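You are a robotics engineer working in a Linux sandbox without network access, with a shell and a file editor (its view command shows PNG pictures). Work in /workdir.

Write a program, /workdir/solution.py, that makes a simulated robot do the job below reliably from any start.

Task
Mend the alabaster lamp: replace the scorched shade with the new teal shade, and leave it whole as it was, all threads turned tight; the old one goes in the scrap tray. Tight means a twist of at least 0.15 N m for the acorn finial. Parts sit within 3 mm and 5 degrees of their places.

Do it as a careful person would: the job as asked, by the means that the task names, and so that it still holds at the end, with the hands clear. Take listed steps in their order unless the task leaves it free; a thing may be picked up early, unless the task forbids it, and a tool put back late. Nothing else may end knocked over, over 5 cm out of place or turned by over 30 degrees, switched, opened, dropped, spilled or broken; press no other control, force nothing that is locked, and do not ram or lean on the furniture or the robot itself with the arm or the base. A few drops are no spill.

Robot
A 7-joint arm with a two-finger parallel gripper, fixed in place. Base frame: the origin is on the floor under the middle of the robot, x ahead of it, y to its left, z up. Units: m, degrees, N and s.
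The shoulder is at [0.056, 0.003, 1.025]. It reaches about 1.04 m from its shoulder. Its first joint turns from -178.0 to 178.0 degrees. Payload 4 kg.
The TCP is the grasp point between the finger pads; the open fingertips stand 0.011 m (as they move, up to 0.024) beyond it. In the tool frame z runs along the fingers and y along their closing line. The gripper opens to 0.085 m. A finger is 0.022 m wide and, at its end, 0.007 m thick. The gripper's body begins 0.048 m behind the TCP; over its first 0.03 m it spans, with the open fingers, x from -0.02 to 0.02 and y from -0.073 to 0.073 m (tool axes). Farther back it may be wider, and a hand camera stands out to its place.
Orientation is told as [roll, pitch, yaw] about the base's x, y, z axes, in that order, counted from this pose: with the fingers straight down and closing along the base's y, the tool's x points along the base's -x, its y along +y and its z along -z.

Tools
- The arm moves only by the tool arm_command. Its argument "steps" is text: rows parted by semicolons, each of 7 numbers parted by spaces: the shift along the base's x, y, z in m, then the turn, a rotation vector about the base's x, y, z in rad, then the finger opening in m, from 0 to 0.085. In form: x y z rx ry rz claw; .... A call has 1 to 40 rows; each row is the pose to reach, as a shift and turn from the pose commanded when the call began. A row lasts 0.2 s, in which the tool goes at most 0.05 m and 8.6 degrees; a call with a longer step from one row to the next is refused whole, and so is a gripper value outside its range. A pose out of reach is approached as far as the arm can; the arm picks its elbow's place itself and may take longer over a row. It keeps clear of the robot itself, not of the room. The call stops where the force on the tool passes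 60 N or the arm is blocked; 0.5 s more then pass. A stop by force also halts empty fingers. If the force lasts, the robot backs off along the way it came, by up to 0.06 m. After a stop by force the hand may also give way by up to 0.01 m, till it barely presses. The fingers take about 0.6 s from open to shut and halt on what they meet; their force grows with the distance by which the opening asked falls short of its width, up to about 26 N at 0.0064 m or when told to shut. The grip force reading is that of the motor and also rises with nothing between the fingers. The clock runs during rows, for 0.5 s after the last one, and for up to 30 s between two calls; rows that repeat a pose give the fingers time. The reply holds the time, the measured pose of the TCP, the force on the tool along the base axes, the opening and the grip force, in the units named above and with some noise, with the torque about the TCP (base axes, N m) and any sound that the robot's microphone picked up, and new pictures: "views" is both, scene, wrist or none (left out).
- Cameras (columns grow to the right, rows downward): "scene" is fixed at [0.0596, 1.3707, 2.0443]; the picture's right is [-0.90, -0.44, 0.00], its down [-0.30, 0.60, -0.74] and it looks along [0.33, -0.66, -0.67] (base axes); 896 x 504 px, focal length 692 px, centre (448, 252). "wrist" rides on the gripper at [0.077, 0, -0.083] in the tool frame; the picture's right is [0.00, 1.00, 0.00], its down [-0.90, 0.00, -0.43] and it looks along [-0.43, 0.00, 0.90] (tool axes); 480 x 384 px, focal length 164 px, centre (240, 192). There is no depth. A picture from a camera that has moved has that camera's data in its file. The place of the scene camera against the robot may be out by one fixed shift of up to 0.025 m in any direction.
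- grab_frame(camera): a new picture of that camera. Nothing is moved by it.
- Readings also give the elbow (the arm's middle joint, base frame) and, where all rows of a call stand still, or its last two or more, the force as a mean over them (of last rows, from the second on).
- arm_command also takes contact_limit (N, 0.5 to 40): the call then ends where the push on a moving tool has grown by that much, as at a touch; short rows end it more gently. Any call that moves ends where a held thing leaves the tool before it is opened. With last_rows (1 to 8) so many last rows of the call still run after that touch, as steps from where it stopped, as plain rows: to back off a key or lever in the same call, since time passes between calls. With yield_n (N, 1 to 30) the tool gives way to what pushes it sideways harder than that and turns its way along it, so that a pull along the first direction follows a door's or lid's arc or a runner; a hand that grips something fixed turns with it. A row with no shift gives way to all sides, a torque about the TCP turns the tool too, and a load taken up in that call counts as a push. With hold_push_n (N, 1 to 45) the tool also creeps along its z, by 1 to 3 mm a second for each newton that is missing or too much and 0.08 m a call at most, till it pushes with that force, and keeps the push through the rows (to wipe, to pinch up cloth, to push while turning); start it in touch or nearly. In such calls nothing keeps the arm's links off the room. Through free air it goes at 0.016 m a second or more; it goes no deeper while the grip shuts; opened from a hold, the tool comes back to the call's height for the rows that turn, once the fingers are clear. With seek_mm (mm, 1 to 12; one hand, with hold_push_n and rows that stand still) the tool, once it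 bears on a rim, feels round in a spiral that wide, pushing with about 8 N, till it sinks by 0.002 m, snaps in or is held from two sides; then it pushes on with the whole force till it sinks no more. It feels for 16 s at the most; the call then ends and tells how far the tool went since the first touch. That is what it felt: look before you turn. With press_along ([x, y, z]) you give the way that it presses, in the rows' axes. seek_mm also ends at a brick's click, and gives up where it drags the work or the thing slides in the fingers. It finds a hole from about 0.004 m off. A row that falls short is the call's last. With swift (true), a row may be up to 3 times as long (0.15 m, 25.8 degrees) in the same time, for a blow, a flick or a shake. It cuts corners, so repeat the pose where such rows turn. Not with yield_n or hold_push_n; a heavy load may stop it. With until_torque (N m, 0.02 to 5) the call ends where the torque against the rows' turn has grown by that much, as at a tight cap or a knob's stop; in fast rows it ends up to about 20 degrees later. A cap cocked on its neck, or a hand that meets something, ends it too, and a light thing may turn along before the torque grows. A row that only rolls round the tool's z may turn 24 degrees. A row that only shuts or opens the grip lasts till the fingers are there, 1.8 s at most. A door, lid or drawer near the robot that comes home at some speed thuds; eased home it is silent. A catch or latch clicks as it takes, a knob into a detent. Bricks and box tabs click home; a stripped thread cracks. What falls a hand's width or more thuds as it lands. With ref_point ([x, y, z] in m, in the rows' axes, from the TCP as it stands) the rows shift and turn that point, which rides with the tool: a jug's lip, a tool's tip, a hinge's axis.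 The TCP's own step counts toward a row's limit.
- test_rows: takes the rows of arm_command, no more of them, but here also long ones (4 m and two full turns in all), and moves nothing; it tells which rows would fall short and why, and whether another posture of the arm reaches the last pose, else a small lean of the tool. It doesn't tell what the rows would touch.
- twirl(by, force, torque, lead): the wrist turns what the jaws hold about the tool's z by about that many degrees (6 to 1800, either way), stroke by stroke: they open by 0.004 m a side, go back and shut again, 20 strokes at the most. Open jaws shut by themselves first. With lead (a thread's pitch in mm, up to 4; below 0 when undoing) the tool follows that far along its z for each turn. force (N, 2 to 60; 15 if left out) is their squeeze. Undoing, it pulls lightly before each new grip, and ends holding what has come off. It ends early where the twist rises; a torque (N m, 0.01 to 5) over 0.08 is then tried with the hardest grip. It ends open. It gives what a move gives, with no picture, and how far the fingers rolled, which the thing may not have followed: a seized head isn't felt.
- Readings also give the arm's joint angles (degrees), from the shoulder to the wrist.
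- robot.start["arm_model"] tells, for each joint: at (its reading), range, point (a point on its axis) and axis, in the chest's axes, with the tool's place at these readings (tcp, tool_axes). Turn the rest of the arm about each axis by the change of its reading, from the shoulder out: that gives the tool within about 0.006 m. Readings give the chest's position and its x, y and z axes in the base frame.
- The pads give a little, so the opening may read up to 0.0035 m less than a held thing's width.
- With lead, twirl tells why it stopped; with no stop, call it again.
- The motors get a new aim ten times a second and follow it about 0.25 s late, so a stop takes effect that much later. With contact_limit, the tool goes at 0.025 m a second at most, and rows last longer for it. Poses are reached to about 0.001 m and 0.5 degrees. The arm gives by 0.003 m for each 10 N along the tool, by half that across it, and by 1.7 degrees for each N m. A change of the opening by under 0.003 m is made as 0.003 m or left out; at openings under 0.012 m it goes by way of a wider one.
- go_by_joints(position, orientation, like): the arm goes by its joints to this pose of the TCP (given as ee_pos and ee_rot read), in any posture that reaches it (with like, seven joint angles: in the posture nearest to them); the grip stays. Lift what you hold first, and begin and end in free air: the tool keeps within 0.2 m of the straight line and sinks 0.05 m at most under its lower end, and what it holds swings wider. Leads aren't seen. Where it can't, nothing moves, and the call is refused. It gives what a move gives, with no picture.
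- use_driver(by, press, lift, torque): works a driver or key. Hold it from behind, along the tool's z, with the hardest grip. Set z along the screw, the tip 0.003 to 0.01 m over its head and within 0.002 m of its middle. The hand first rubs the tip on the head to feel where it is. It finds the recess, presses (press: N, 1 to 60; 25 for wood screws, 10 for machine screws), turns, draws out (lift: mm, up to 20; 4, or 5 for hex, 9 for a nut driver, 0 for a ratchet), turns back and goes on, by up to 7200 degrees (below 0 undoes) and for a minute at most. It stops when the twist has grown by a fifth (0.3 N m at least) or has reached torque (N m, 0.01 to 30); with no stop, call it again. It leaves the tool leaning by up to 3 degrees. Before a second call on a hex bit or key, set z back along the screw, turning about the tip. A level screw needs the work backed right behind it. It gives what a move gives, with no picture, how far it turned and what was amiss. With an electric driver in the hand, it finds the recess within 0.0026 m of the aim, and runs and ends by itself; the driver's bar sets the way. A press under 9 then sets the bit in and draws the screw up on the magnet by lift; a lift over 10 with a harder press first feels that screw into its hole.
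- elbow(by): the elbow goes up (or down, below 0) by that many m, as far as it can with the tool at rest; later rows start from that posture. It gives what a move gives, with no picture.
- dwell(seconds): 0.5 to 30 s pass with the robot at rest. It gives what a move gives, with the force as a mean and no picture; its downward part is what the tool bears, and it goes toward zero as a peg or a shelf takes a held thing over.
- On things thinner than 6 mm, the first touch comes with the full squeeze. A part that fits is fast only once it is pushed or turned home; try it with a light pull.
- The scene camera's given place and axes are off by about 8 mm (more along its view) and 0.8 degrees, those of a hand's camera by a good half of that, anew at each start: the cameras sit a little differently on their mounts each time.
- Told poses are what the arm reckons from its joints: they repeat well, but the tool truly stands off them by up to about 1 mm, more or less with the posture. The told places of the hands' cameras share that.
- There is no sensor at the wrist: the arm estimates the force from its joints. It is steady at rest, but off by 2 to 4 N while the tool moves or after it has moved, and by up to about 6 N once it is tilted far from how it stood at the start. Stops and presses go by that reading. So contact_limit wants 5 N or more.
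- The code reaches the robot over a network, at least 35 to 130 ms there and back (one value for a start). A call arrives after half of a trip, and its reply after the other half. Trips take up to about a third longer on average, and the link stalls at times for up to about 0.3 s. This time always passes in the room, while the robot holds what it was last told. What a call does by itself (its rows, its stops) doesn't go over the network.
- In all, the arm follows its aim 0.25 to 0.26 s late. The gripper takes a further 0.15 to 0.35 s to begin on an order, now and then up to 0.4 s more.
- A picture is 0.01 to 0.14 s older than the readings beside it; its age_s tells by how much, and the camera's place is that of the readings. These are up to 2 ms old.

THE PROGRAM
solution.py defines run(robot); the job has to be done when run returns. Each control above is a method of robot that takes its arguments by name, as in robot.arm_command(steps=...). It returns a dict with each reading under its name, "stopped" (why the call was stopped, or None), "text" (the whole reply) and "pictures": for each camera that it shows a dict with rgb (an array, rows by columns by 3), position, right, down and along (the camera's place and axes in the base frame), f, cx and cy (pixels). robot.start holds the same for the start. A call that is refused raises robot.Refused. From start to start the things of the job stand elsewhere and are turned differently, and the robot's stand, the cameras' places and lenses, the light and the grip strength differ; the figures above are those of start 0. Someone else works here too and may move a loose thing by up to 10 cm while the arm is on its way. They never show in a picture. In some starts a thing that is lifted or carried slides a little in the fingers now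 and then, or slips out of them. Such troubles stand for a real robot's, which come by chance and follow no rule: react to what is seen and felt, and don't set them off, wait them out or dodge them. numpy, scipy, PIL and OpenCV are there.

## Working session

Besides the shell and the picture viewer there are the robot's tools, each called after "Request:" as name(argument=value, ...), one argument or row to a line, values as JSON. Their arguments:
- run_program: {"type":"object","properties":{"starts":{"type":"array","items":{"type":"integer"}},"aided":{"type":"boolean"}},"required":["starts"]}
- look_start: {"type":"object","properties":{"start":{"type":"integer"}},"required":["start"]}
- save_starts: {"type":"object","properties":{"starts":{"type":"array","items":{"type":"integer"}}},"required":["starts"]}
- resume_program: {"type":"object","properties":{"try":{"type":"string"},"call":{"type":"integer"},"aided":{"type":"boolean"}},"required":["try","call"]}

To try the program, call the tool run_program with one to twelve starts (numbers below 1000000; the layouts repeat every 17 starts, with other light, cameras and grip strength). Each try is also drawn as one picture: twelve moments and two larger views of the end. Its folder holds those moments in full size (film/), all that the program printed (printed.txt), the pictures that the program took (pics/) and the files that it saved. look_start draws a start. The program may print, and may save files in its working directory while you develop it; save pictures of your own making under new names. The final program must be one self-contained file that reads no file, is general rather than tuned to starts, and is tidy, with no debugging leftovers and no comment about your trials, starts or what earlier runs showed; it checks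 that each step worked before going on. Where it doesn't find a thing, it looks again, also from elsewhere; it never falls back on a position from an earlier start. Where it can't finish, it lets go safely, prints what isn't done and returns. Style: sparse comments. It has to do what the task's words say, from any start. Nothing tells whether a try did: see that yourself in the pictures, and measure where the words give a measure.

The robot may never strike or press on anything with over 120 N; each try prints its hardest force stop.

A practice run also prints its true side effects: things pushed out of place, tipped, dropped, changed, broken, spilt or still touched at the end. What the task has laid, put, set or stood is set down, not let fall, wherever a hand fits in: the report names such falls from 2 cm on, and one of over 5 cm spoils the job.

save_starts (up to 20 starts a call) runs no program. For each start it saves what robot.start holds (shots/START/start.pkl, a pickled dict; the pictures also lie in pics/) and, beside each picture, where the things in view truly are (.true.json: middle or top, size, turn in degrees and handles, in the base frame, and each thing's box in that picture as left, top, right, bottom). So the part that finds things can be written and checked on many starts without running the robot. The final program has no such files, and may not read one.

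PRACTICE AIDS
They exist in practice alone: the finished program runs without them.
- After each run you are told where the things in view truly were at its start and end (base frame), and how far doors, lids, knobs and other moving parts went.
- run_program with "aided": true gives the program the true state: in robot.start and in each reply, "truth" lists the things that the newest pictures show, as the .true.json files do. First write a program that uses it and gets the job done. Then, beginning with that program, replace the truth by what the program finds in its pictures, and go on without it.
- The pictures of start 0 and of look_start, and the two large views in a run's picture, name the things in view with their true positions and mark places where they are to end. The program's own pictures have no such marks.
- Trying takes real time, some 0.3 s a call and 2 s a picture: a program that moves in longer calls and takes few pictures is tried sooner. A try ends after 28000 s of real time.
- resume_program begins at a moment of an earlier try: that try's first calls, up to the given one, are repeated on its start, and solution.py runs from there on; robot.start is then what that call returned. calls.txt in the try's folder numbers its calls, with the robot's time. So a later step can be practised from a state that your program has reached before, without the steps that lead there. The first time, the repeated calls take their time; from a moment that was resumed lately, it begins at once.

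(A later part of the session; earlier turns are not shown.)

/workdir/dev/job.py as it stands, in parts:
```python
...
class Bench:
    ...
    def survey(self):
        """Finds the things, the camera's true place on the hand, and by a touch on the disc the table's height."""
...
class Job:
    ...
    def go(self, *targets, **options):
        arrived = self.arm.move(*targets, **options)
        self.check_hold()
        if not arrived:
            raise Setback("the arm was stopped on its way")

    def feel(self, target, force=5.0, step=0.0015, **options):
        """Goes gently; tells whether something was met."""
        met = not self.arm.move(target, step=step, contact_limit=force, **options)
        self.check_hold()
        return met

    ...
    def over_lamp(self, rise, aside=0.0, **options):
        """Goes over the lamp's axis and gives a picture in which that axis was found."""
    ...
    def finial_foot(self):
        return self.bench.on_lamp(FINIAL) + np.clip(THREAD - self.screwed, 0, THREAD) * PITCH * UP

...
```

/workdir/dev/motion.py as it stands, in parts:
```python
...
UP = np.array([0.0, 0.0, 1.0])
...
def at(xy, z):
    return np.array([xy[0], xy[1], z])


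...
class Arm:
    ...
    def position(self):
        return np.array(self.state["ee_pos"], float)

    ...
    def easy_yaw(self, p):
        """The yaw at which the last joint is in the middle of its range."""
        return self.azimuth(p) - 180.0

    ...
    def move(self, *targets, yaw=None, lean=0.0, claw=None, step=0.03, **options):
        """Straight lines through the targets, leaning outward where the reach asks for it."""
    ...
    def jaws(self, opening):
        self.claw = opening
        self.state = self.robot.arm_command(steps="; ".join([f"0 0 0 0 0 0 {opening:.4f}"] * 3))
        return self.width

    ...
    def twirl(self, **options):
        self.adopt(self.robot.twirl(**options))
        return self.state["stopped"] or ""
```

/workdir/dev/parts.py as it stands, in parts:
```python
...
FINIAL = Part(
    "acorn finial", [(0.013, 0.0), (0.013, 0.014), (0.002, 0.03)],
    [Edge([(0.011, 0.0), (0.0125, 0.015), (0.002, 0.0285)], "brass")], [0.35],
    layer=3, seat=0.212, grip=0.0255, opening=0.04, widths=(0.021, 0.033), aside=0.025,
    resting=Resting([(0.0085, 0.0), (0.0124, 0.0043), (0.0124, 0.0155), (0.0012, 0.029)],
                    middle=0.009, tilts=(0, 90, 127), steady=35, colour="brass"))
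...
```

View /workdir/runs/038_start1005/film.png

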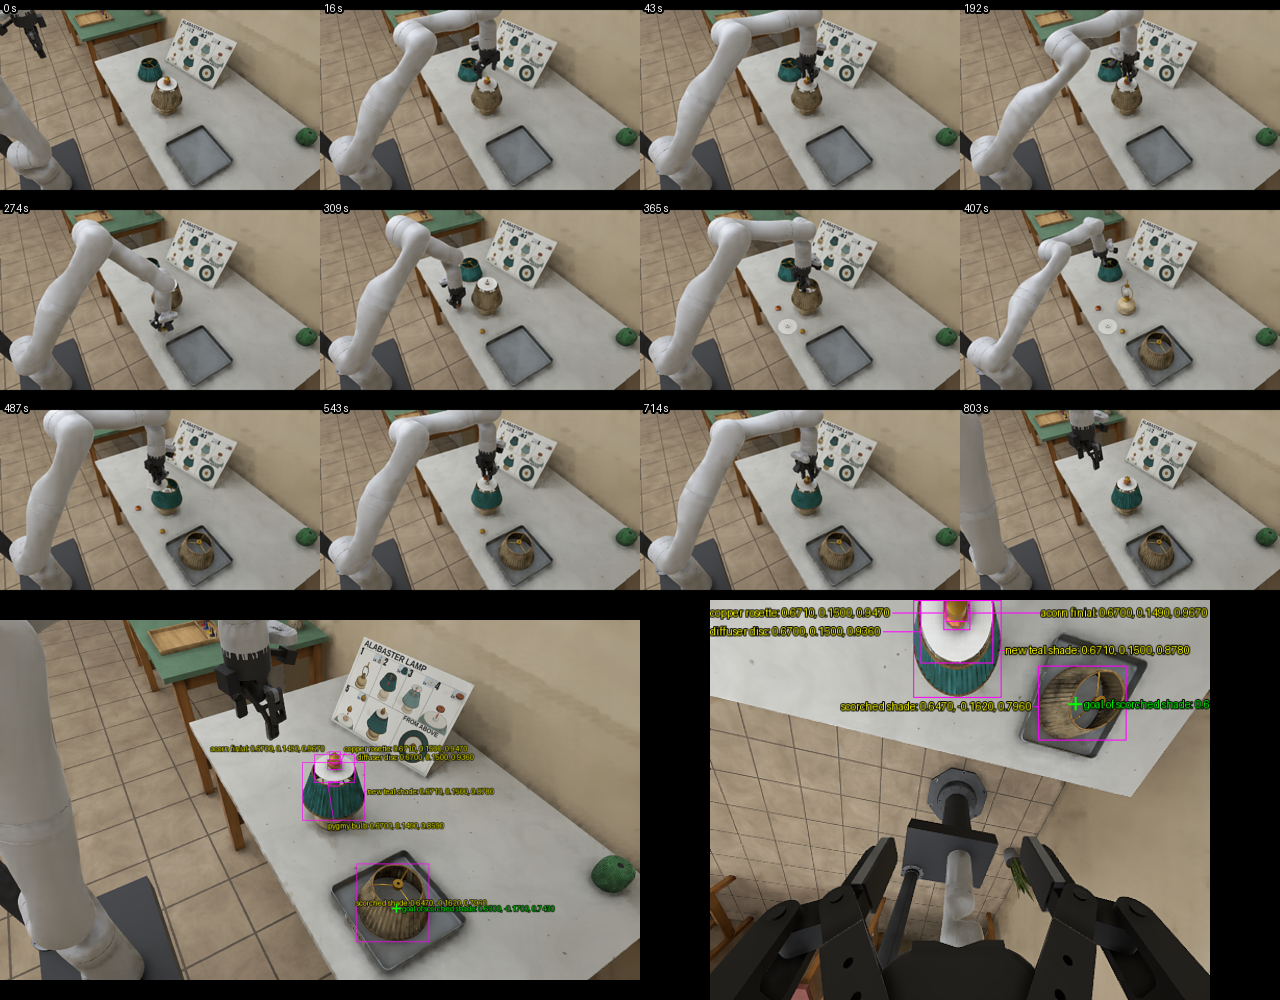

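```bash
cd /workdir/dev; cat > expJ.py <<'E'


def run(robot):
    job = Job(robot); bench, arm = job.bench, job.arm
    bench.survey()
    def yaws():
        T = robot.grab_frame(camera='scene')['truth'] + robot.grab_frame(camera='wrist')['truth']
        return [next((int(x['yaw']) for x in T if n in x['name'] and 'centre' in x), None) for n in ('finial', 'scorched')]
    job.over_lamp(0.28, claw=0.045)
    job.feel(job.finial_foot() + (FINIAL.grip + 0.001) * UP, force=7.0, step=0.003)
    out = []
    for torque in (0.16, 0.22, 0.26, 0.3, 0.36):
        stop = arm.twirl(by=20, lead=1, force=30, torque=torque)
        out.append(f"{torque}:{'T' if 'torque' in stop else '-'}{arm.state['fingers rolled']:.0f}{yaws()}")
    print(' '.join(out))
    arm.jaws(FINIAL.opening)
    job.go(job.finial_foot() + FINIAL.grip * UP, yaw=arm.easy_yaw(bench.lamp) - 20, step=0.002)
    arm.jaws(0.0); z = arm.position[2]
    arm.move(arm.aim - 0.004 * UP); f = arm.state['force'][2]
    arm.move(arm.aim, yaw=arm.yaw + 42)
    print('pressed', f, arm.state['force'][2], 'sank', round((z - arm.position[2]) * 1000, 1), yaws())
    arm.move(arm.aim + 0.004 * UP); arm.jaws(0.045)
    job.go(at(arm.aim, bench.table + 0.28))
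E
cat motion.py vision.py parts.py job.py expJ.py > ../solution.py; python3 -m py_compile ../solution.py
```

```text
(no output)
```

Request:
run_program(
  starts=[1005,1007,116,1001,1006],
  aided=true,
)

```text
start 1005: the program ran to its end; ended at 116 s after 44 calls; force stops 0; side effects: none; picture: runs/039_start1005/film.png
truly, at the start (base frame, m): new teal shade middle [0.735, 0.466, 0.792], turned 157.0 degrees; diffuser disc middle [0.67, 0.15, 0.936], turned -90.0 degrees; copper rosette middle [0.67, 0.15, 0.947], turned -90.0 degrees; acorn finial middle [0.67, 0.15, 0.967], turned -90.0 degrees; scorched shade middle [0.67, 0.151, 0.878], turned -90.0 degrees; scrap tray top [0.65, -0.17, 0.743], turned -90.0 degrees
truly, at the end (base frame, m): new teal shade middle [0.735, 0.466, 0.792], turned 157.0 degrees; diffuser disc middle [0.671, 0.149, 0.936], turned -89.0 degrees; copper rosette middle [0.671, 0.149, 0.947], turned -89.0 degrees; acorn finial middle [0.671, 0.149, 0.967], turned -100.0 degrees; scorched shade middle [0.671, 0.15, 0.878], turned -89.0 degrees; scrap tray top [0.65, -0.17, 0.743], turned -90.0 degrees; pygmy bulb middle [0.671, 0.149, 0.859], turned -89.0 degrees; alabaster lamp base middle [0.671, 0.149, 0.85], turned -89.0 degrees; scrap tray middle [0.65, -0.17, 0.755], turned -90.0 degrees
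0.16:T2[-96, -90] 0.22:T2[-103, -90] 0.26:T1[-105, -90] 0.3:T1[-108, -90] 0.36:T2[-112, -90]
pressed 6.2 7.6 sank 0.0 [-100, -89]

start 1007: the program ran to its end; ended at 112 s after 44 calls; force stops 0; side effects: none; picture: runs/039_start1007/film.png
truly, at the start (base frame, m): new teal shade middle [0.637, 0.495, 0.792], turned -27.0 degrees; diffuser disc middle [0.67, 0.2, 0.936], turned -90.0 degrees; copper rosette middle [0.67, 0.2, 0.947], turned -90.0 degrees; acorn finial middle [0.67, 0.2, 0.967], turned -90.0 degrees; scorched shade middle [0.67, 0.201, 0.878], turned -90.0 degrees; scrap tray top [0.65, -0.12, 0.743], turned -90.0 degrees; pygmy bulb middle [0.67, 0.2, 0.859], turned -90.0 degrees
truly, at the end (base frame, m): new teal shade middle [0.637, 0.495, 0.792], turned -27.0 degrees; diffuser disc middle [0.671, 0.2, 0.936], turned -89.0 degrees; copper rosette middle [0.671, 0.2, 0.947], turned -89.0 degrees; acorn finial middle [0.671, 0.2, 0.967], turned -95.0 degrees; scorched shade middle [0.671, 0.201, 0.878], turned -89.0 degrees; scrap tray top [0.65, -0.12, 0.743], turned -90.0 degrees; pygmy bulb middle [0.671, 0.2, 0.859], turned -89.0 degrees; alabaster lamp base middle [0.671, 0.2, 0.85], turned -89.0 degrees; scrap tray middle [0.65, -0.12, 0.755], turned -90.0 degrees
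0.16:T2[-99, -90] 0.22:T2[-98, -90] 0.26:T1[-105, -90] 0.3:T2[-108, -90] 0.36:T1[-113, -90]
pressed 6.1 4.2 sank 1.0 [-95, -89]

start 116: the program ran to its end; ended at 113 s after 44 calls; force stops 0; side effects: none; picture: runs/039_start116/film.png
truly, at the start (base frame, m): new teal shade middle [0.574, 0.445, 0.792], turned 77.0 degrees; diffuser disc middle [0.57, 0.15, 0.936], turned -90.0 degrees; copper rosette middle [0.57, 0.15, 0.947], turned -90.0 degrees; acorn finial middle [0.57, 0.15, 0.967], turned -90.0 degrees; scorched shade middle [0.57, 0.151, 0.878], turned -90.0 degrees; scrap tray top [0.55, -0.17, 0.743], turned -90.0 degrees; scrap tray middle [0.55, -0.17, 0.755], turned -90.0 degrees; pygmy bulb middle [0.57, 0.15, 0.859], turned -90.0 degrees
truly, at the end (base frame, m): new teal shade middle [0.574, 0.445, 0.792], turned 77.0 degrees; diffuser disc middle [0.569, 0.15, 0.936], turned -88.0 degrees; copper rosette middle [0.569, 0.15, 0.947], turned -88.0 degrees; acorn finial middle [0.569, 0.15, 0.967], turned -97.0 degrees; scorched shade middle [0.569, 0.151, 0.878], turned -88.0 degrees; scrap tray top [0.55, -0.17, 0.743], turned -90.0 degrees; pygmy bulb middle [0.569, 0.15, 0.859], turned -88.0 degrees; alabaster lamp base middle [0.569, 0.15, 0.85], turned -88.0 degrees; scrap tray middle [0.55, -0.17, 0.755], turned -90.0 degrees
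0.16:T8[-95, -90] 0.22:T2[-103, -90] 0.26:T1[-107, -90] 0.3:T1[-109, -90] 0.36:T1[-113, -90]
pressed 9.6 6.5 sank -0.4 [-97, -88]

start 1001: the program ran to its end; ended at 115 s after 44 calls; force stops 0; side effects: none; picture: runs/039_start1001/film.png
truly, at the start (base frame, m): new teal shade middle [0.634, 0.387, 0.792], turned -87.0 degrees; diffuser disc middle [0.72, 0.05, 0.936], turned -90.0 degrees; copper rosette middle [0.72, 0.05, 0.947], turned -90.0 degrees; acorn finial middle [0.72, 0.05, 0.967], turned -90.0 degrees; scorched shade middle [0.72, 0.051, 0.878], turned -90.0 degrees; scrap tray top [0.7, -0.27, 0.743], turned -90.0 degrees
truly, at the end (base frame, m): new teal shade middle [0.634, 0.387, 0.792], turned -87.0 degrees; diffuser disc middle [0.72, 0.05, 0.936], turned -92.0 degrees; copper rosette middle [0.72, 0.05, 0.947], turned -92.0 degrees; acorn finial middle [0.72, 0.05, 0.967], turned -71.0 degrees; scorched shade middle [0.72, 0.051, 0.878], turned -92.0 degrees; scrap tray top [0.7, -0.27, 0.743], turned -90.0 degrees; pygmy bulb middle [0.72, 0.05, 0.859], turned -92.0 degrees; alabaster lamp base middle [0.72, 0.05, 0.85], turned -92.0 degrees; scrap tray middle [0.7, -0.27, 0.755], turned -90.0 degrees; leaflet middle [1.048, 0.28, 0.873], turned -81.0 degrees
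0.16:T2[-98, -90] 0.22:T1[-102, -90] 0.26:T2[-105, -90] 0.3:T2[-110, -90] 0.36:T1[-114, -92]
pressed 5.2 5.2 sank -0.1 [-72, -92]

start 1006: the program ran to its end; ended at 114 s after 44 calls; force stops 0; side effects: none; picture: runs/039_start1006/film.png
truly, at the start (base frame, m): new teal shade middle [0.623, 0.249, 0.792], turned -42.0 degrees; diffuser disc middle [0.62, 0.0, 0.936], turned -90.0 degrees; copper rosette middle [0.62, 0.0, 0.947], turned -90.0 degrees; acorn finial middle [0.62, 0.0, 0.967], turned -90.0 degrees; scorched shade middle [0.62, 0.001, 0.878], turned -90.0 degrees; scrap tray top [0.6, -0.32, 0.743], turned -90.0 degrees; pygmy bulb middle [0.62, 0.0, 0.859], turned -90.0 degrees
truly, at the end (base frame, m): new teal shade middle [0.623, 0.249, 0.792], turned -42.0 degrees; diffuser disc middle [0.62, 0.0, 0.936], turned -91.0 degrees; copper rosette middle [0.62, 0.0, 0.947], turned -91.0 degrees; acorn finial middle [0.62, 0.0, 0.967], turned -72.0 degrees; scorched shade middle [0.62, 0.001, 0.878], turned -92.0 degrees; scrap tray top [0.6, -0.32, 0.743], turned -90.0 degrees; pygmy bulb middle [0.62, 0.0, 0.859], turned -92.0 degrees; alabaster lamp base middle [0.62, 0.0, 0.85], turned -92.0 degrees; scrap tray middle [0.6, -0.32, 0.755], turned -90.0 degrees; leaflet middle [0.962, 0.207, 0.873], turned -104.0 degrees
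0.16:T1[-98, -90] 0.22:T2[-101, -90] 0.26:T1[-105, -90] 0.3:T2[-110, -90] 0.36:T1[-114, -92]
pressed 5.4 6.5 sank -0.1 [-72, -92]
```

```bash
cd /workdir/dev; ls; wc -l motion.py vision.py parts.py job.py; cat build.sh; cat job.py
```

```text
aided.py
blib.py
build.sh
dump.py
expA.py
expB.py
expC.py
expD.py
expE.py
expF.py
expG.py
expH.py
expI.py
expJ.py
final_1.py
harness.py
hl.py
inject.py
job.py
job_v1.py
lib.py
mont.py
motion.py
mounts.pkl
mounts17.pkl
parts.py
plan.py
t1.py
t10.py
t11.py
t12.py
t13.py
t14.py
t15.py
t16.py
t17.py
t18.py
t19.py
t2.py
t20.py
t21.py
t22.py
t23.py
t24.py
t25.py
t26.py
t27.py
t28.py
t29.py
t3.py
t30.py
t31.py
t32.py
t33.py
t34.py
t35.py
t36.py
t37.py
t38.py
t39.py
t4.py
t40.py
t5.py
t6.py
t7.py
t8.py
t9.py
v2
v3
vision.py
vlib.py
  203 motion.py
  328 vision.py
   56 parts.py
  879 job.py
 1466 total
#!/bin/bash
cd /workdir/dev; cat motion.py vision.py parts.py job.py > ../solution.py
[ "$1" = final ] || cat harness.py >> ../solution.py
python3 -m py_compile ../solution.py; python3 -m pyflakes ../solution.py 2>/dev/null | head


def fit_shade(view, foot):
    return refine(view, [HUB, SKIRT] + RIM, foot, free=range(5), windows=(5, 3, 1.5))[0]


def find_top(view, near):
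    """A shade's pose from close above, where its top hides its skirt: by its hub, rim and spokes. Or None."""
    foot, scores = search(view, [HUB], near, 0.022)
    pose = fit_shade(view, foot)
    return pose if scores[0] > 0.15 and spoke_heading(view, pose)[1] > 8 else None


class Bench:
    """What the hand's camera has learnt of the table and the things on it."""

    def __init__(self, robot, arm):
        self.robot, self.arm = robot, arm
        self.mount, self.balance = np.zeros(3), None
        self.table = self.lamp = self.tray = None
        self.stack, self.places = [OLD, DISC, ROSETTE, FINIAL], {}
        self.cells = grid(arm.shoulder[:2] + [0.5, 0.0], 0.7, 0.01)
        self.bare = np.zeros(len(self.cells), bool)

    def look(self):
        picture = self.robot.grab_frame(camera="wrist")["pictures"]["wrist"]
        if self.balance is None:
            rgb = picture["rgb"].reshape(-1, 3) + 1.0
            bright = rgb[rgb.mean(1) >= np.percentile(rgb.mean(1), 60)]
            grey = np.median(bright[np.argsort(bright[:, 0] / bright[:, 2])[:len(bright) // 2]], 0)
            self.balance = grey[1] / grey
        return View(picture, self.arm, self.balance, self.mount)

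    def overviews(self):
        """Pictures of the whole table, each from another place."""
        arm = self.arm
        for x, y, z in ((0.45, 0.08, 0.2), (0.42, 0.32, 0.15), (0.45, -0.2, 0.15), (0.54, 0.1, 0.12)):
            place = arm.shoulder + [x, y, z]
            arm.move(at(arm.aim, max(arm.aim[2], place[2] - 0.04)))
            arm.move(place, yaw=180.0, lean=10.0, claw=OPEN)
            yield self.look()

    def on_lamp(self, part):
        return at(self.lamp, self.table + part.seat)

    def note_bare(self, view):
        if NEW in self.places:
            self.find_lying(view, NEW, 0.13)
        view.hide_round(LAMP_RINGS, at(self.lamp, self.table))
        pixels = view.pixel(np.c_[self.cells, np.full(len(self.cells), self.table)])
        steep = np.linalg.norm(self.cells - view.eye[:2], axis=1) < 1.3 * (view.eye[2] - self.table)
        seen = steep & (sample(view.clear, pixels) > 0.99)
        self.bare[seen] = sample(cv2.medianBlur(view.colour("bare"), 5), pixels)[seen] > 0.4

    def obstacles(self, without, now=False):
        """What stands in the hand's way now, or else what will once both shades are in their places."""
        places = self.places if now else {OLD: self.tray[0], **self.places}
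        things = [(xy, part.rings) for part, xy in places.items() if part is not without]
        things.append((self.lamp, BARE_LAMP_RINGS if now and not self.stack else LAMP_RINGS))
        return things + [(xy, RIM_POST) for xy in tray_rim(*self.tray)]

    def in_tray(self, xy, margin):
        centre, turn = self.tray
        return np.abs((xy - centre) @ np.array([heading(turn), heading(turn + 90)]).T).max(-1) < TRAY_HALF - margin

    def room(self, p, part, yaws, lean=0.0, now=False):
        """The gap between the hand at p and all but that part, for each of these yaws."""
        balls = p + np.array([HAND[:, :3] @ self.arm.axes(p, yaw, lean).T for yaw in yaws])
        low = balls[..., 2] - HAND[:, 3] - self.table
        gaps = [np.linalg.norm(balls[..., :2] - xy, axis=-1) - np.interp(low, rings[:, 1], rings[:, 0], right=-1.0)
                for xy, rings in self.obstacles(part, now)]
        return np.min(np.array(gaps) - HAND[:, 3], (0, 2))

    def roomiest_yaw(self, p, part, lean=0.0, now=False):
        """The yaw at which the hand at p has the most room, and that room."""
        turns = np.arange(-120.0, 121.0, 10.0) * (0.5 if lean else 1.0)
        room = self.room(p, part, self.arm.easy_yaw(p) + turns, lean, now)
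        best = np.argmax(np.minimum(room, 0.03) - 1e-4 * abs(turns))
        return self.arm.easy_yaw(p) + turns[best], room[best]

    def is_hemmed_in(self, part):
        """Whether the part lies where the hand can't get at it once the shades are in their places."""
        return self.roomiest_yaw(at(self.places[part], self.table + part.grip), part)[1] < 0

    def as_image(self, marked):
        side = int(np.sqrt(len(self.cells)))
        return marked.reshape(side, side).astype(np.uint8)

    def depth_in(self, marked):
        """How far each cell lies from the border of the marked ones."""
        return 0.01 * cv2.distanceTransform(self.as_image(marked), cv2.DIST_L2, 5).ravel() - 0.005

    def table_top(self):
        labels = cv2.connectedComponents(self.as_image(self.bare))[1]
        top = self.as_image(labels == np.argmax(np.bincount(labels.ravel(), self.bare)))
        return cv2.fillConvexPoly(top, cv2.convexHull(cv2.findNonZero(top)), 1)

    def vacate(self, part):
        """Counts the place of a part that has been taken up as bare."""
        xy = self.places.pop(part)
        self.bare |= (np.linalg.norm(self.cells - xy, axis=1) < part.radius + 0.04) & (self.table_top().ravel() > 0)

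    def free_spot(self, part, near, roomy=False):
        """A place on the bare table, in upright reach and close to near, with room for the part and the hand.

        What can roll is kept from the table's edge. A roomy place also lets the hand turn about, or lie low."""
        room = self.depth_in(self.bare & ~self.in_tray(self.cells, -0.01))
        for xy, rings in self.obstacles(part):
            room = np.minimum(room, np.linalg.norm(self.cells - xy, axis=1) - rings[0, 0])
        room -= part.radius
        radius = np.linalg.norm(self.cells - self.arm.shoulder[:2], axis=1)
        merit = np.minimum(room, 0.05) - 0.1 * np.linalg.norm(self.cells - near, axis=1)
        merit -= 0.2 * np.maximum(radius - 0.6, 0)
        if part.resting:
            merit += 0.5 * np.minimum(self.depth_in(self.table_top()), 0.2)
        if NEW in self.places and part is not NEW:
            spare = self.places[NEW]
            inward = self.arm.shoulder[:2] + heading(self.arm.azimuth(spare)) * min(self.arm.radius(spare), 0.66)
            merit -= np.maximum(0.14 + part.radius - np.linalg.norm(self.cells - inward, axis=1), 0)
        fit = np.flatnonzero((room > 0.01) & (radius > (0.57 if roomy else 0.36)) & (radius < 0.69))
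        spots = []
        for cell in fit[np.argsort(-merit[fit])][:None if roomy else 600:4]:
            p = at(self.cells[cell], self.table + part.grip)
            yaw, gap = self.roomiest_yaw(p, part)
            if roomy:
                yaw = self.arm.easy_yaw(p)
                gap = min(self.room(p, part, [yaw + turn], lean)[0]
                          for turn, lean in ((0, 0), (180, 0), (0, LOW_LEAN / 2), (0, LOW_LEAN), UNDERHAND))
            if gap > 0.005:
                spots.append((merit[cell] + 3 * min(gap, 0.02), cell, yaw))
        if not spots:
            raise Trouble(f"there is no free place for the {part.name}")
        _, cell, yaw = max(spots)
        return self.cells[cell], yaw

    def find(self, view, part, centre, reach):
        """The part's pose if it shows within reach of centre, else None."""
        taken = [self.lamp] + [xy for other, xy in self.places.items() if other.spoked and other is not part]

        def allowed(places):
            far = np.linalg.norm(places - self.arm.shoulder[:2], axis=1)
            gap = np.linalg.norm(places[:, None] - taken, axis=2).min(1)
            return (far > 0.25) & (far < 0.98) & (gap > 0.035 + part.radius)

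        foot, scores = search(view, part.cues, centre, reach, allowed)
        pose, share = refine(view, part.edges, foot)
        return pose if np.all(scores > part.least) and (part.spoked or share > 0.25) else None

    def find_lying(self, view, part, reach):
        """The pose of a part that stands on the table or in the tray, tried nearest to its last known place first."""
        sizes = [size for size in (0.012, 0.13) if size < reach] + [reach]
        poses = (self.find(view, part, at(self.places[part], self.table + rise), size)
                 for size in sizes for rise in ((0.0, 0.015) if part.spoked else (0.0,)))
        pose = next((pose for pose in poses if pose is not None), None)
        if part.spoked and view.eye[2] < self.table + 0.3:
            pose = find_top(view, at(self.places[part], self.table + 0.005) if pose is None else pose[:3])
        if pose is not None:
            self.places[part] = pose[:2]
        return pose

    def seek(self, part):
        for view in self.overviews():
            if self.find_lying(view, part, 0.7) is not None:
                return
        raise Mislaid(f"the {part.name} is not to be seen standing on the table")

    def glints(self, view, part):
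        """Places on the table or in the tray at which the view shows what may be this small part."""
        for other, xy in self.places.items():
            if other is not part:
                view.hide_round(HUB.rings if other.spoked else other.rings[-1:], at(xy, self.table), 0.004)
        view.hide_round(np.array([(0.012, 0.18), (0.012, 0.22)]), at(self.lamp, self.table), 0.003)
        found = []
        for area, ray in patches(view, part.resting.colour):
            depth = (view.eye[2] - self.table - 0.01) / -ray[2]
            place = at(view.eye + depth * ray, self.table)
            around = view.pixel(place + [at(0.03 * heading(turn), 0) for turn in range(0, 360, 30)])
            in_tray = self.in_tray(place[:2], 0.0)
            lies_low = in_tray or sample(view.colour("bare"), around).mean() > 0.2
            if lies_low and 0.1 < area * (depth / view.f / part.radius) ** 2 < 10 and self.arm.radius(place) < 0.95:
                match = part.resting.match(view, place)
                if match and match[0].min() < 0.004:
                    found.append((match[0].min(), *(place + TRAY_FLOOR * in_tray * UP)))
        return [np.array(place) for _, *place in sorted(found)]

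    def seek_tray(self):
        for view in self.overviews():
            self.tray = find_tray(view, self.table, self.lamp, 0.6)
            if self.tray is not None:
                return
        raise Trouble("the scrap tray is not to be seen")

    def seek_lamp(self):
        for view in self.overviews():
            foot = find_lamp(view)
            if foot is not None:
                return view, foot
        raise Trouble("the lamp is not to be seen")

    def sight_disc(self, foot):
        """Views of the disc from close above with the hand at three turns, and where it shows in each."""
        views, feet = [], []
        for rise, turn in ((0.14, 0), (0.07, 90), (0.07, -90), (0.07, 0)):
            place = foot if len(feet) < 2 else feet[0]
            self.arm.move(place + rise * UP, yaw=self.arm.easy_yaw(place) + turn)
            views.append(self.look())
            start, scores = search(views[-1], LAMP_TOP, foot, 0.02)
            pose, share = refine(views[-1], [PLATE], start, free=(0, 1, 2), windows=(4, 3, 1.5))
            if scores.min() < 0.2 or share < 0.3:
                raise Setback("the lamp's top doesn't show clearly")
            foot = pose[:3]
            feet.append(foot)
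        return views[1:], feet[1:]

    def survey(self):
        """Finds the things, the camera's true place on the hand, and by a touch on the disc the table's height."""
        arm = self.arm
        arm.unfold(10.0)
        overview, foot = self.seek_lamp()
        views, feet = self.sight_disc(foot)
        foot = np.mean(feet[:2], 0)
        arm.move(foot + 0.05 * UP, claw=0.045, step=0.01)
        felt = arm.feel_down(foot[2] + 0.005, step=0.001)
        height = arm.position[2] - 0.0217 - 0.003
        arm.move(foot + 0.08 * UP, step=0.01)
        mount, self.lamp, misfit = calibrate(views, feet, height)
        if not felt or misfit > 0.0025:
            raise Setback("the diffuser disc isn't where it was seen")
        self.mount, self.table = self.mount + mount, height - DISC.seat
        overview.eye = overview.eye + mount @ overview.axes
        self.tray = find_tray(overview, self.table, self.lamp, 0.6)
        if self.tray is None:
            self.seek_tray()
        self.places[NEW] = self.lamp
        if self.find_lying(overview, NEW, 0.7) is None:
            self.seek(NEW)
        self.note_bare(overview)


class Job:
    def __init__(self, robot):
        self.arm = Arm(robot)
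        self.bench = Bench(robot, self.arm)
        self.held = None
        self.offset = np.zeros(3)
        self.spoke_yaw = None
        self.astray = set()
        self.screwed = THREAD

    # Moving

    def check_hold(self):
        part = self.held
        if part and (self.arm.lost_hold or not part.widths[0] <= self.arm.width <= part.widths[1]):
            self.bench.places[part] = (self.arm.position + self.hanging())[:2]
            self.held = None
            self.astray.add(part)
            raise Setback(f"the {part.name} left the fingers")

    def go(self, *targets, **options):
        arrived = self.arm.move(*targets, **options)
        self.check_hold()
        if not arrived:
            raise Setback("the arm was stopped on its way")

    def feel(self, target, force=5.0, step=0.0015, **options):
        """Goes gently; tells whether something was met."""
        met = not self.arm.move(target, step=step, contact_limit=force, **options)
        self.check_hold()
        return met

    def clear_height(self):
        """The least height of the TCP at which the hand and what it holds pass over the stud."""
        part = self.held
        return self.bench.table + STUD_TOP + (part.grip + (0.03 if part.spoked else 0.008) if part else 0.055)

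    def travel(self, target, **options):
        """Goes over the lamp's top to a place above target, and down to it."""
        arm = self.arm
        if arm.contorted and not self.held:
            arm.unfold(arm.azimuth(target))
        high = max(self.clear_height(), target[2])
        way = [target]
        if np.linalg.norm((target - arm.aim)[:2]) > 0.03:
            way = [at(arm.aim, max(high, arm.aim[2])), at(target, high), target]
        self.go(*way, step=0.02 if self.held else 0.03, **options)
< truncated lines 368-620 >
...y.remove(part)

    # The lamp

    def sits(self, view, part):
        cues = part.cues[:1 + part.spoked]
        scores = search(view, cues, self.finial_foot() if part is FINIAL else self.bench.on_lamp(part), 0.004)[1]
        return np.all(scores > part.least[:len(cues)])

    def fix_lamp(self, view, reach=0.012):
        """Measures the lamp's axis by what is uppermost on it."""
        bench = self.bench
        top = bench.stack[-1] if bench.stack else None
        if top is None:
            edges, foot = [SADDLE], at(bench.lamp, bench.table)
        elif top.spoked:
            edges, foot = [HUB, SKIRT] + (RIM if top is NEW else []), bench.on_lamp(top)
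        else:
            edges, foot = [PLATE], bench.on_lamp(DISC)
            if top is ROSETTE:
                edges.append(Edge(ROSETTE.edges[0].rings + [0, ROSETTE.seat - DISC.seat], "copper"))
        foot, scores = search(view, edges[:2], foot, reach)
        pose, share = refine(view, edges, foot)
        if scores[0] < 0.3 or share < 0.15:
            return False
        bench.lamp = pose[:2]
        return True

    def over_lamp(self, rise, aside=0.0, **options):
        """Goes over the lamp's axis and gives a picture in which that axis was found."""
        arm, bench = self.arm, self.bench
        for _ in range(4):
            before = bench.lamp
            yaw = options.setdefault("yaw", arm.easy_yaw(before))
            shift = aside * heading(yaw) - (self.hanging(yaw)[:2] if self.held else 0)
            self.travel(at(before + shift, bench.table + rise), **options)
            view = bench.look()
            if self.held:
                rings = self.held.rings[-1:] if self.held.spoked else self.held.rings
                view.hide_round(rings, arm.position + self.hanging())
            if not (self.fix_lamp(view) or self.fix_lamp(view, 0.13)):
                aside += 0.015
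            elif np.linalg.norm(bench.lamp - before) < 0.006:
                return view
        raise Trouble("the lamp's top is not to be seen")

    def comes_up(self, rise=0.008):
        """Pulls lightly on the gripped part, and eases off again if the lamp holds it."""
        start = self.arm.aim
        if self.feel(start + rise * UP, force=8.0, step=max(0.001, rise / 12)):
            self.go(start, step=0.002)
            return False
        return True

    def stroke(self, degrees):
        """Turns the gripped finial in one go, following its thread; undoing, with a light pull."""
        arm = self.arm
        pull = 0.0013 * (degrees < 0) * UP
        arm.move(arm.aim + pull)
        arm.move(arm.aim - degrees * PITCH * UP, yaw=arm.yaw - degrees)
        arm.move(arm.aim - pull)
        self.screwed += degrees

    def finial_foot(self):
        return self.bench.on_lamp(FINIAL) + np.clip(THREAD - self.screwed, 0, THREAD) * PITCH * UP

    def unscrew(self):
        """Undoes the finial. Let go at the thread's end it catches again, so the last strokes are made in one grip."""
        arm, bench = self.arm, self.bench
        self.over_lamp(0.28, claw=0.045)
        if self.feel(self.finial_foot() + (FINIAL.grip + 0.001) * UP, force=7.0, step=0.003):
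            raise Setback("the fingers met the finial")
        for _ in range(6):
            if self.screwed > 150:
                stop = arm.twirl(by=-float(min(self.screwed - 90, 900)), lead=-1, force=30)
                self.screwed = 0.0 if "come off" in stop else self.screwed + arm.state["fingers rolled"]
        arm.jaws(FINIAL.opening)
        self.go(self.finial_foot() + FINIAL.grip * UP, yaw=arm.easy_yaw(bench.lamp) - 130, step=0.002)
        if self.shut_on(FINIAL, self.finial_foot()):
            bench.stack.pop()
            for _ in range(6):
                if self.screwed > 15:
                    self.stroke(-min(self.screwed + 25, 175))
                left, self.screwed = self.screwed, 0.0
                if self.comes_up():
                    return self.go(at(arm.aim, self.clear_height()), step=0.006)
                self.screwed = left
                self.stroke(-20)
            bench.stack.append(FINIAL)
            self.let_go()
        raise Setback("the finial didn't come off")

    def take_off(self, part):
        """Draws the uppermost part straight up off the stud."""
        arm, bench = self.arm, self.bench
        view = self.over_lamp(0.275, claw=part.opening)
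        foot = bench.on_lamp(part)
        grips = self.spoke_grips(view, np.r_[foot, 0, 0]) if part.spoked else [(foot + part.grip * UP, arm.yaw, 0.0)]
        for p, yaw, _ in grips:
            if part.spoked:
                self.go(at(p, arm.aim[2]), yaw=yaw)
            if not self.feel(p, force=7.0, step=0.003) and self.shut_on(part, foot):
                bench.stack.pop()
                self.spoke_yaw = yaw
                if self.comes_up(min(self.clear_height() - p[2], 0.045)):
                    return self.go(at(p, self.clear_height()), step=0.015)
                bench.stack.append(part)
                self.let_go(0.0)
            self.go(at(arm.aim, bench.table + 0.275))
        raise Setback(f"the {part.name} didn't come off")

    def put_down(self):
        """Lowers what is held till it rests on something, and lets go."""
        arm, bench = self.arm, self.bench
        self.feel(at(arm.aim, bench.table + self.held.grip - 0.01), step=0.003, lean=arm.lean)
        bench.places[self.held] = (arm.position + self.hanging())[:2]
        self.let_go()

    def set_down(self, xy, yaw):
        """Lowers the held part till it stands, and lets go; or tells that something is in the way."""
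        arm, bench, part = self.arm, self.bench, self.held
        rest = at(xy, bench.table) - self.hanging(yaw)
        self.travel(rest + 0.11 * UP, yaw=yaw)
        blocked = self.feel(rest + 0.022 * UP, force=8.0, step=0.005)
        if blocked or (self.feel(rest - 0.012 * UP) and arm.position[2] > rest[2] + 0.019):
            self.go(rest + 0.13 * UP)
            return False
        bench.places[part] = xy
        self.let_go()
        return True

    def lay_aside(self):
        arm, bench, part = self.arm, self.bench, self.held
        view = bench.look()
        view.hide_round(part.rings, arm.position + self.hanging())
        bench.note_bare(view)
        for _ in range(4):
            xy, yaw = bench.free_spot(part, bench.lamp)
            if self.set_down(xy, yaw):
                bench.find_lying(bench.look(), part, 0.012)
                return
            bench.bare &= np.linalg.norm(bench.cells - xy, axis=1) > 0.04
        raise Trouble(f"the {part.name} can't be laid aside")

    def scrap(self):
        arm, bench = self.arm, self.bench
        for _ in range(3):
            xy = bench.tray[0]
            yaw = arm.easy_yaw(xy) + np.clip(wrap(arm.yaw - arm.easy_yaw(arm.aim)), -60, 60)
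            if self.set_down(xy, yaw):
                break
            view = bench.look()
            view.hide_round(OLD.rings, arm.position + self.hanging())
            bench.tray = find_tray(view, bench.table, xy, 0.13) or bench.tray
        else:
            raise Trouble("the scorched shade doesn't go into the tray")
        if not self.scrapped():
            raise Setback("the scorched shade isn't in the tray")

    def scrapped(self):
        arm, bench = self.arm, self.bench
        xy, yaw = bench.tray[0], arm.easy_yaw(bench.tray[0])
        self.travel(at(xy + 0.05 * heading(yaw), bench.table + 0.27), yaw=yaw)
        view = bench.look()
        pose = bench.find_lying(view, OLD, 0.13)
        view.hide_round(OLD.rings, at(bench.places[OLD], bench.table))
        bench.tray = find_tray(view, bench.table, xy, 0.13) or bench.tray
        return pose is not None and bench.in_tray(pose[:2], OLD.radius - 0.004)

    def fix_held(self, view):
        """Measures where the held part sits in the fingers; tells whether it shows there and hangs straight."""
        arm, part = self.arm, self.held
        taken = arm.position + self.hanging()
        if part.spoked:
            view.hide_round(HUB.rings, taken, 0.008, clear=1.0)
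        edges = [HUB] if part.spoked else part.edges
        foot, scores = search(view, edges, taken, 0.004)
        tilt = 0.0
        if part.spoked:
            pose = fit_shade(view, foot)
            foot, tilt = hub_of(pose) - SPOKE_HEIGHT * UP, np.degrees(np.hypot(*pose[3:]))
        elif part is DISC:
            foot = refine(view, edges, foot, free=(0, 1, 2), windows=(5, 3, 1.5))[0][:3]
        foot = refine(view, edges, foot)[0][:3]
        self.offset = self.offset + arm.turn.inv().apply(foot - taken)
        return scores[0] > 0.15 and tilt < 3.5

    def put_on(self, part):
        """Threads the held part on to the stud, feeling for it touch by touch, and lowers it to its seat."""
        arm, bench = self.arm, self.bench
        yaw = self.spoke_yaw if part.spoked else arm.easy_yaw(bench.lamp)
        if part.spoked:
            self.over_lamp(self.clear_height() - bench.table, part.aside, yaw=yaw)
        entry = STUD_TOP - SPOKE_HEIGHT * part.spoked
        seat, spacing = (entry - 0.002, 0.0012) if part is FINIAL else (part.seat, 0.0016)
        for count in (7, 19, 37):
            self.over_lamp(entry + part.grip + 0.016, part.aside, yaw=yaw)
            if not self.fix_held(bench.look()):
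                break
            for nudge in NUDGES[:count]:
                base = at(bench.lamp + spacing * nudge, bench.table) - self.hanging(yaw)
                self.go(at(base, arm.aim[2]), base + (entry + 0.005) * UP, yaw=yaw, step=0.006)
                self.feel(base + (seat - 0.002) * UP, step=0.001)
                height = arm.position[2] - base[2]
                if self.is_on(part, height - seat, max(0.008, entry + 0.006 - height)):
                    return bench.stack.append(part)
                self.offset[2] -= np.clip(height - entry - 0.0006, 0.0, 0.003)
        self.lay_aside()
        if part.resting:
            self.astray.add(part)
        raise Setback(f"the {part.name} doesn't go on to the stud as it is held")

    def is_on(self, part, short, rise):
        """Whether the part went well down the stud, or the finial took the thread. If not, it is lifted again."""
        if part is not FINIAL:
            return short < 0.01 or not self.comes_up(rise)
        self.screwed = 0.0
        if short > 0.0012 and self.comes_up():
            return False
        self.stroke(140)
        if self.comes_up():
            self.screwed = 0.0
        return self.screwed > 0

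    def screw(self):
        arm, bench = self.arm, self.bench
        self.held, firm = None, 0
        for _ in range(8):
            stop = arm.twirl(by=900, lead=1, force=30, torque=TIGHT)
            self.screwed += arm.state["fingers rolled"]
            firm = firm + 1 if "torque" in stop else 0
            if firm == 2 or (stop and not firm):
                break
        arm.jaws(0.045)
        self.go(at(arm.aim, bench.table + 0.275), step=0.01)
        if firm < 2 or self.screwed < THREAD - 180:
            raise Trouble("the finial didn't turn down tight")

    # The steps

    def attempt(self, step, *arguments):
        for _ in range(7):
            try:
                return step(*arguments)
            except Setback as setback:
                print(f"Trying again: {setback}.")
                reason = setback
        raise Trouble(reason)

    def acquire(self, part):
        if part in self.astray:
            self.regain(part)
        if self.held is None and part in self.bench.stack:
            if part is FINIAL:
                self.unscrew()
            else:
                self.take_off(part)
        if self.held is None:
            self.fetch(part)

    def remove(self, part):
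        with suppress(Mislaid):
            if part in self.astray:
                self.regain(part)
            if part in self.bench.stack or self.held:
                self.acquire(part)
                self.lay_aside()

    def discard(self):
        if OLD in self.astray:
            self.regain(OLD)
        if self.held or OLD in self.bench.stack or not self.scrapped():
            self.acquire(OLD)
            self.scrap()

    def gather(self):
        """With the shade off, looks again for what fell, and brings out what the new shade would cover."""
        for part in (DISC, ROSETTE, FINIAL):
            with suppress(Mislaid):
                if part in self.astray:
                    self.regain(part)
                if part not in self.bench.places or self.bench.is_hemmed_in(part):
                    self.acquire(part)
                    self.lay_aside()

    def fit(self, part):
        self.acquire(part)
        self.put_on(part)
        if part is FINIAL:
            self.screw()
        else:
            self.let_go(self.bench.table + 0.275 - self.arm.aim[2])

    def inspect(self):
        self.discard()
        view = self.over_lamp(0.29, claw=OPEN)
        if not (self.sits(view, FINIAL) and self.sits(view, DISC)):
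            raise Trouble("the lamp doesn't look whole")

    def leave_in_tray(self):
        self.travel(at(self.bench.tray[0], self.clear_height()))
        self.put_down()

    def plan(self):
        """The steps from the lamp as it stands to the mended one."""
        upper = [part for part in self.bench.stack if part is not OLD]
        steps = [(f"taking off the {part.name}", self.remove, part) for part in reversed(upper)]
        steps += [("scrapping the scorched shade", self.discard), ("gathering the parts", self.gather)]
        steps += [(f"fitting the {part.name}", self.fit, part) for part in (NEW, DISC, ROSETTE, FINIAL)]
        return steps + [("the last check", self.inspect)]

    def withdraw(self):
        """Sets down what is held, and takes the hand clear."""
        arm = self.arm
        for way in (self.lay_aside, self.leave_in_tray, self.put_down):
            with suppress(Trouble, arm.robot.Refused):
                if self.held:
                    way()
        with suppress(arm.robot.Refused):
            arm.move(at(arm.aim, max(arm.aim[2], arm.shoulder[2] + 0.03)))
            arm.move(arm.shoulder + at(0.42 * heading(arm.azimuth(arm.aim)), 0.15), claw=OPEN)


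def run(robot):
    job = Job(robot)
    steps = [("finding the things", job.bench.survey)] + job.plan()
    may_strip = True
    try:
        while steps:
            try:
                job.attempt(*steps[0][1:])
                steps.pop(0)
            except Mislaid as reason:
                if not may_strip or NEW not in job.bench.stack or FINIAL in job.bench.stack:
                    raise
                print(f"Taking the shade off again: {reason}.")
                steps, may_strip = job.plan(), False
        print("The lamp is mended.")
    except (Trouble, robot.Refused) as reason:
        print(f"Stopped: {reason}. Not done: {', '.join(step[0] for step in steps)}.")
    job.withdraw()
```

```bash
cd /workdir/dev; cat motion.py; cat /tmp/ed.py
```

```text
"""Mends the alabaster lamp: takes it apart, swaps the shade, and builds it up again."""
from contextlib import suppress
from itertools import chain

import cv2
import numpy as np
from scipy.optimize import least_squares
from scipy.spatial.transform import Rotation

UP = np.array([0.0, 0.0, 1.0])
FLIP = np.diag([-1.0, 1.0, -1.0])
STRETCH = 0.992
OPEN = 0.085
STUD_TOP = 0.22
THREAD = 6 * 360
PITCH = 0.001 / 360
TIGHT = 0.22
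SPOKE_HEIGHT = 0.095
TRAY_HALF = 0.111
TRAY_FLOOR = 0.0035
DISC_TOP = 0.193
LOW_LEAN = 62.0
UNDERHAND = (177.0, 45.0)


class Trouble(Exception):
    """The job can't go on."""


class Setback(Trouble):
    """A step went wrong and can be begun again."""


class Mislaid(Trouble):
    """A part that fell can't be found or reached."""


def at(xy, z):
    return np.array([xy[0], xy[1], z])


def wrap(angle, period=360.0):
    return (angle + period / 2) % period - period / 2


def heading(degrees):
    return np.array([np.cos(np.radians(degrees)), np.sin(np.radians(degrees))])


def tip_length(opening):
    """How far the fingertips stand beyond the TCP."""
    return np.interp(opening, [0.0, 0.025, 0.045, 0.065, 0.085], [0.024, 0.0238, 0.022, 0.018, 0.011])


class Arm:
    """Absolute moves. A pose is a TCP position, a yaw, and a lean away from the shoulder."""

    def __init__(self, robot):
        self.robot = robot
        self.claw = OPEN
        model = robot.start["arm_model"]
        joints = np.array(model["point"])
        self.shoulder = at(joints[0], joints[1][2]) + robot.start["chest position"]
        self.span = np.linalg.norm(joints[3] - joints[1]) + np.linalg.norm(joints[5] - joints[3])
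        self.hand = np.linalg.norm(model["tcp"] - joints[5])
        self.adopt(robot.start)

    @property
    def position(self):
        return np.array(self.state["ee_pos"], float)

    @property
    def turn(self):
        return Rotation.from_euler("xyz", self.state["ee_rot"], degrees=True)

    @property
    def width(self):
        return self.state["grip_width"]

    @property
    def lost_hold(self):
        return "left the tool" in (self.state["stopped"] or "")

    def azimuth(self, p):
        return np.degrees(np.arctan2(p[1] - self.shoulder[1], p[0] - self.shoulder[0]))

    def radius(self, p):
        return np.linalg.norm(np.asarray(p)[:2] - self.shoulder[:2])

    def easy_yaw(self, p):
        """The yaw at which the last joint is in the middle of its range."""
        return self.azimuth(p) - 180.0

    def attitude(self, p, yaw, lean=0.0):
        side = at(heading(self.azimuth(p) - 90), 0.0)
        return Rotation.from_rotvec(side * np.radians(lean)) * Rotation.from_euler("z", yaw, degrees=True)

    def axes(self, p, yaw, lean=0.0):
        return self.attitude(p, yaw, lean).as_matrix() @ FLIP

    def lean_needed(self, p, stretch=STRETCH):
        leans = np.arange(0.0, 60.0, 0.25)
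        out = self.radius(p) - self.hand * np.sin(np.radians(leans))
        up = p[2] + self.hand * np.cos(np.radians(leans)) - self.shoulder[2]
        fits = np.hypot(out, up) <= stretch * self.span
        return leans[np.argmax(fits)] if fits.any() else leans[-1]

    def adopt(self, reply):
        self.state = reply
        self.aim, self.aim_turn = self.position, self.turn
        w = self.turn.as_quat()
        rough = self.easy_yaw(self.aim) + reply["joint angles"][6]
        self.yaw = rough + wrap(np.degrees(2 * np.arctan2(w[2], w[3])) - rough)
        self.lean = 0.0

    def send(self, poses, **options):
        """Runs (position, yaw, lean) rows; tells whether all of them ran."""
        askew = (self.attitude(self.aim, self.yaw, self.lean) * self.aim_turn.inv()).as_rotvec()
        count = int(np.ceil(np.linalg.norm(askew) / 0.12)) * (np.linalg.norm(askew) > 0.018)
        all_turns = [Rotation.from_rotvec(askew * (k + 1) / count) * self.aim_turn for k in range(count)]
        all_turns += [self.attitude(*pose) for pose in poses]
        poses = [(self.aim, self.yaw, self.lean)] * count + poses
        for first in range(0, len(poses), 40):
            batch, turns = poses[first:first + 40], all_turns[first:first + 40]
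            rows = [[*(pose[0] - self.aim), *(turn * self.aim_turn.inv()).as_rotvec(), self.claw]
                    for pose, turn in zip(batch, turns)]
            steps = "; ".join(" ".join(f"{v:.5f}" for v in row) for row in rows)
            begin = self.aim
            self.state = self.robot.arm_command(steps=steps, **options)
            gaps = [np.linalg.norm(pose[0] - self.position) + 0.1 * (turn * self.turn.inv()).magnitude()
                    for pose, turn in zip(batch, turns)]
            halted = self.state["stopped"] or gaps[-1] > 0.009
            last = int(np.argmin(gaps)) if halted else len(batch) - 1
            self.aim, self.yaw, self.lean = batch[last]
            self.aim_turn = turns[last]
            if self.state["stopped"]:
                way = batch[last][0] - (batch[last - 1][0] if last else begin)
                self.aim = self.aim + way * (way @ (self.position - self.aim)) / max(way @ way, 1e-12)
            if np.linalg.norm(self.position - self.aim) > 0.003:
                self.aim = self.position
            if (self.turn * self.aim_turn.inv()).magnitude() > np.radians(2):
                self.aim_turn = self.turn
            if halted:
                return False
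        return True

    def line(self, begin, end, step):
        (p0, yaw0, lean0), (p1, yaw1, lean1) = begin, end
        count = int(max(1, np.ceil(np.linalg.norm(p1 - p0) / step), np.ceil(abs(yaw1 - yaw0) / 7)))
        while True:
            poses = [begin]
            for s in np.arange(1, count + 1) / count:
                p = p0 + s * (p1 - p0)
                poses.append((p, yaw0 + s * (yaw1 - yaw0), max(lean0 + s * (lean1 - lean0), self.lean_needed(p))))
            turns = [self.attitude(*pose) for pose in poses]
            if max((b * a.inv()).magnitude() for a, b in zip(turns, turns[1:])) < np.radians(7.5) or count > 80:
                return poses[1:]
            count += 1

    def move(self, *targets, yaw=None, lean=0.0, claw=None, step=0.03, **options):
        """Straight lines through the targets, leaning outward where the reach asks for it."""
        self.claw = self.claw if claw is None else claw
        targets = [np.array(t, float) for t in targets]
        easy = self.easy_yaw(targets[-1])
        yaw = self.yaw if yaw is None else easy + wrap(yaw - easy)
        lengths = np.cumsum([np.linalg.norm((b - a)[:2]) + 1e-6 for a, b in zip([self.aim] + targets, targets)])
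        poses = [(self.aim, self.yaw, self.lean)]
        for target, done in zip(targets, lengths / lengths[-1]):
            end = (target, self.yaw + done * (yaw - self.yaw), max(done * lean, self.lean_needed(target)))
            poses += self.line(poses[-1], end, step)
        arrived = self.send(poses[1:], **options)
        if arrived and not options and len(poses) > 3:
            self.aim = self.aim + 0.3 * (self.position - self.aim)
        return arrived

    def feel_down(self, z, force=5.0, step=0.002):
        """Sinks to z at most; tells whether something was met on the way."""
        return not self.move(at(self.aim, z), lean=self.lean, step=step, contact_limit=force)

    def jaws(self, opening):
        self.claw = opening
        self.state = self.robot.arm_command(steps="; ".join([f"0 0 0 0 0 0 {opening:.4f}"] * 3))
        return self.width

    def unfold(self, azimuth):
        """Rises and takes the plain posture, high over the table: elbow up, last joint centred."""
        p = self.shoulder + at(0.41 * heading(azimuth), 0.2)
        self.move(at(self.aim, p[2]))
        self.adopt(self.robot.go_by_joints(position=p.tolist(), orientation=[0.0, 0.0, float(wrap(azimuth - 180))],
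                                           like=[float(azimuth), 15.0, 0.0, 70.0, 0.0, 95.0, 0.0]))

    @property
    def contorted(self):
        joints = self.state["joint angles"]
        return abs(joints[2]) > 60 or abs(joints[4]) > 90 or joints[5] < 0

    def raise_elbow(self):
        if abs(self.state["joint angles"][2]) > 20:
            self.state = self.robot.elbow(by=0.3)

    def twirl(self, **options):
        self.adopt(self.robot.twirl(**options))
        return self.state["stopped"] or ""
def sub(f, pairs):
    p=f'/workdir/dev/{f}.py'; s=open(p).read()
    for a,b in pairs:
        assert s.count(a)==1, (f, s.count(a), a)
        s=s.replace(a,b)
    open(p,'w').write(s)
```

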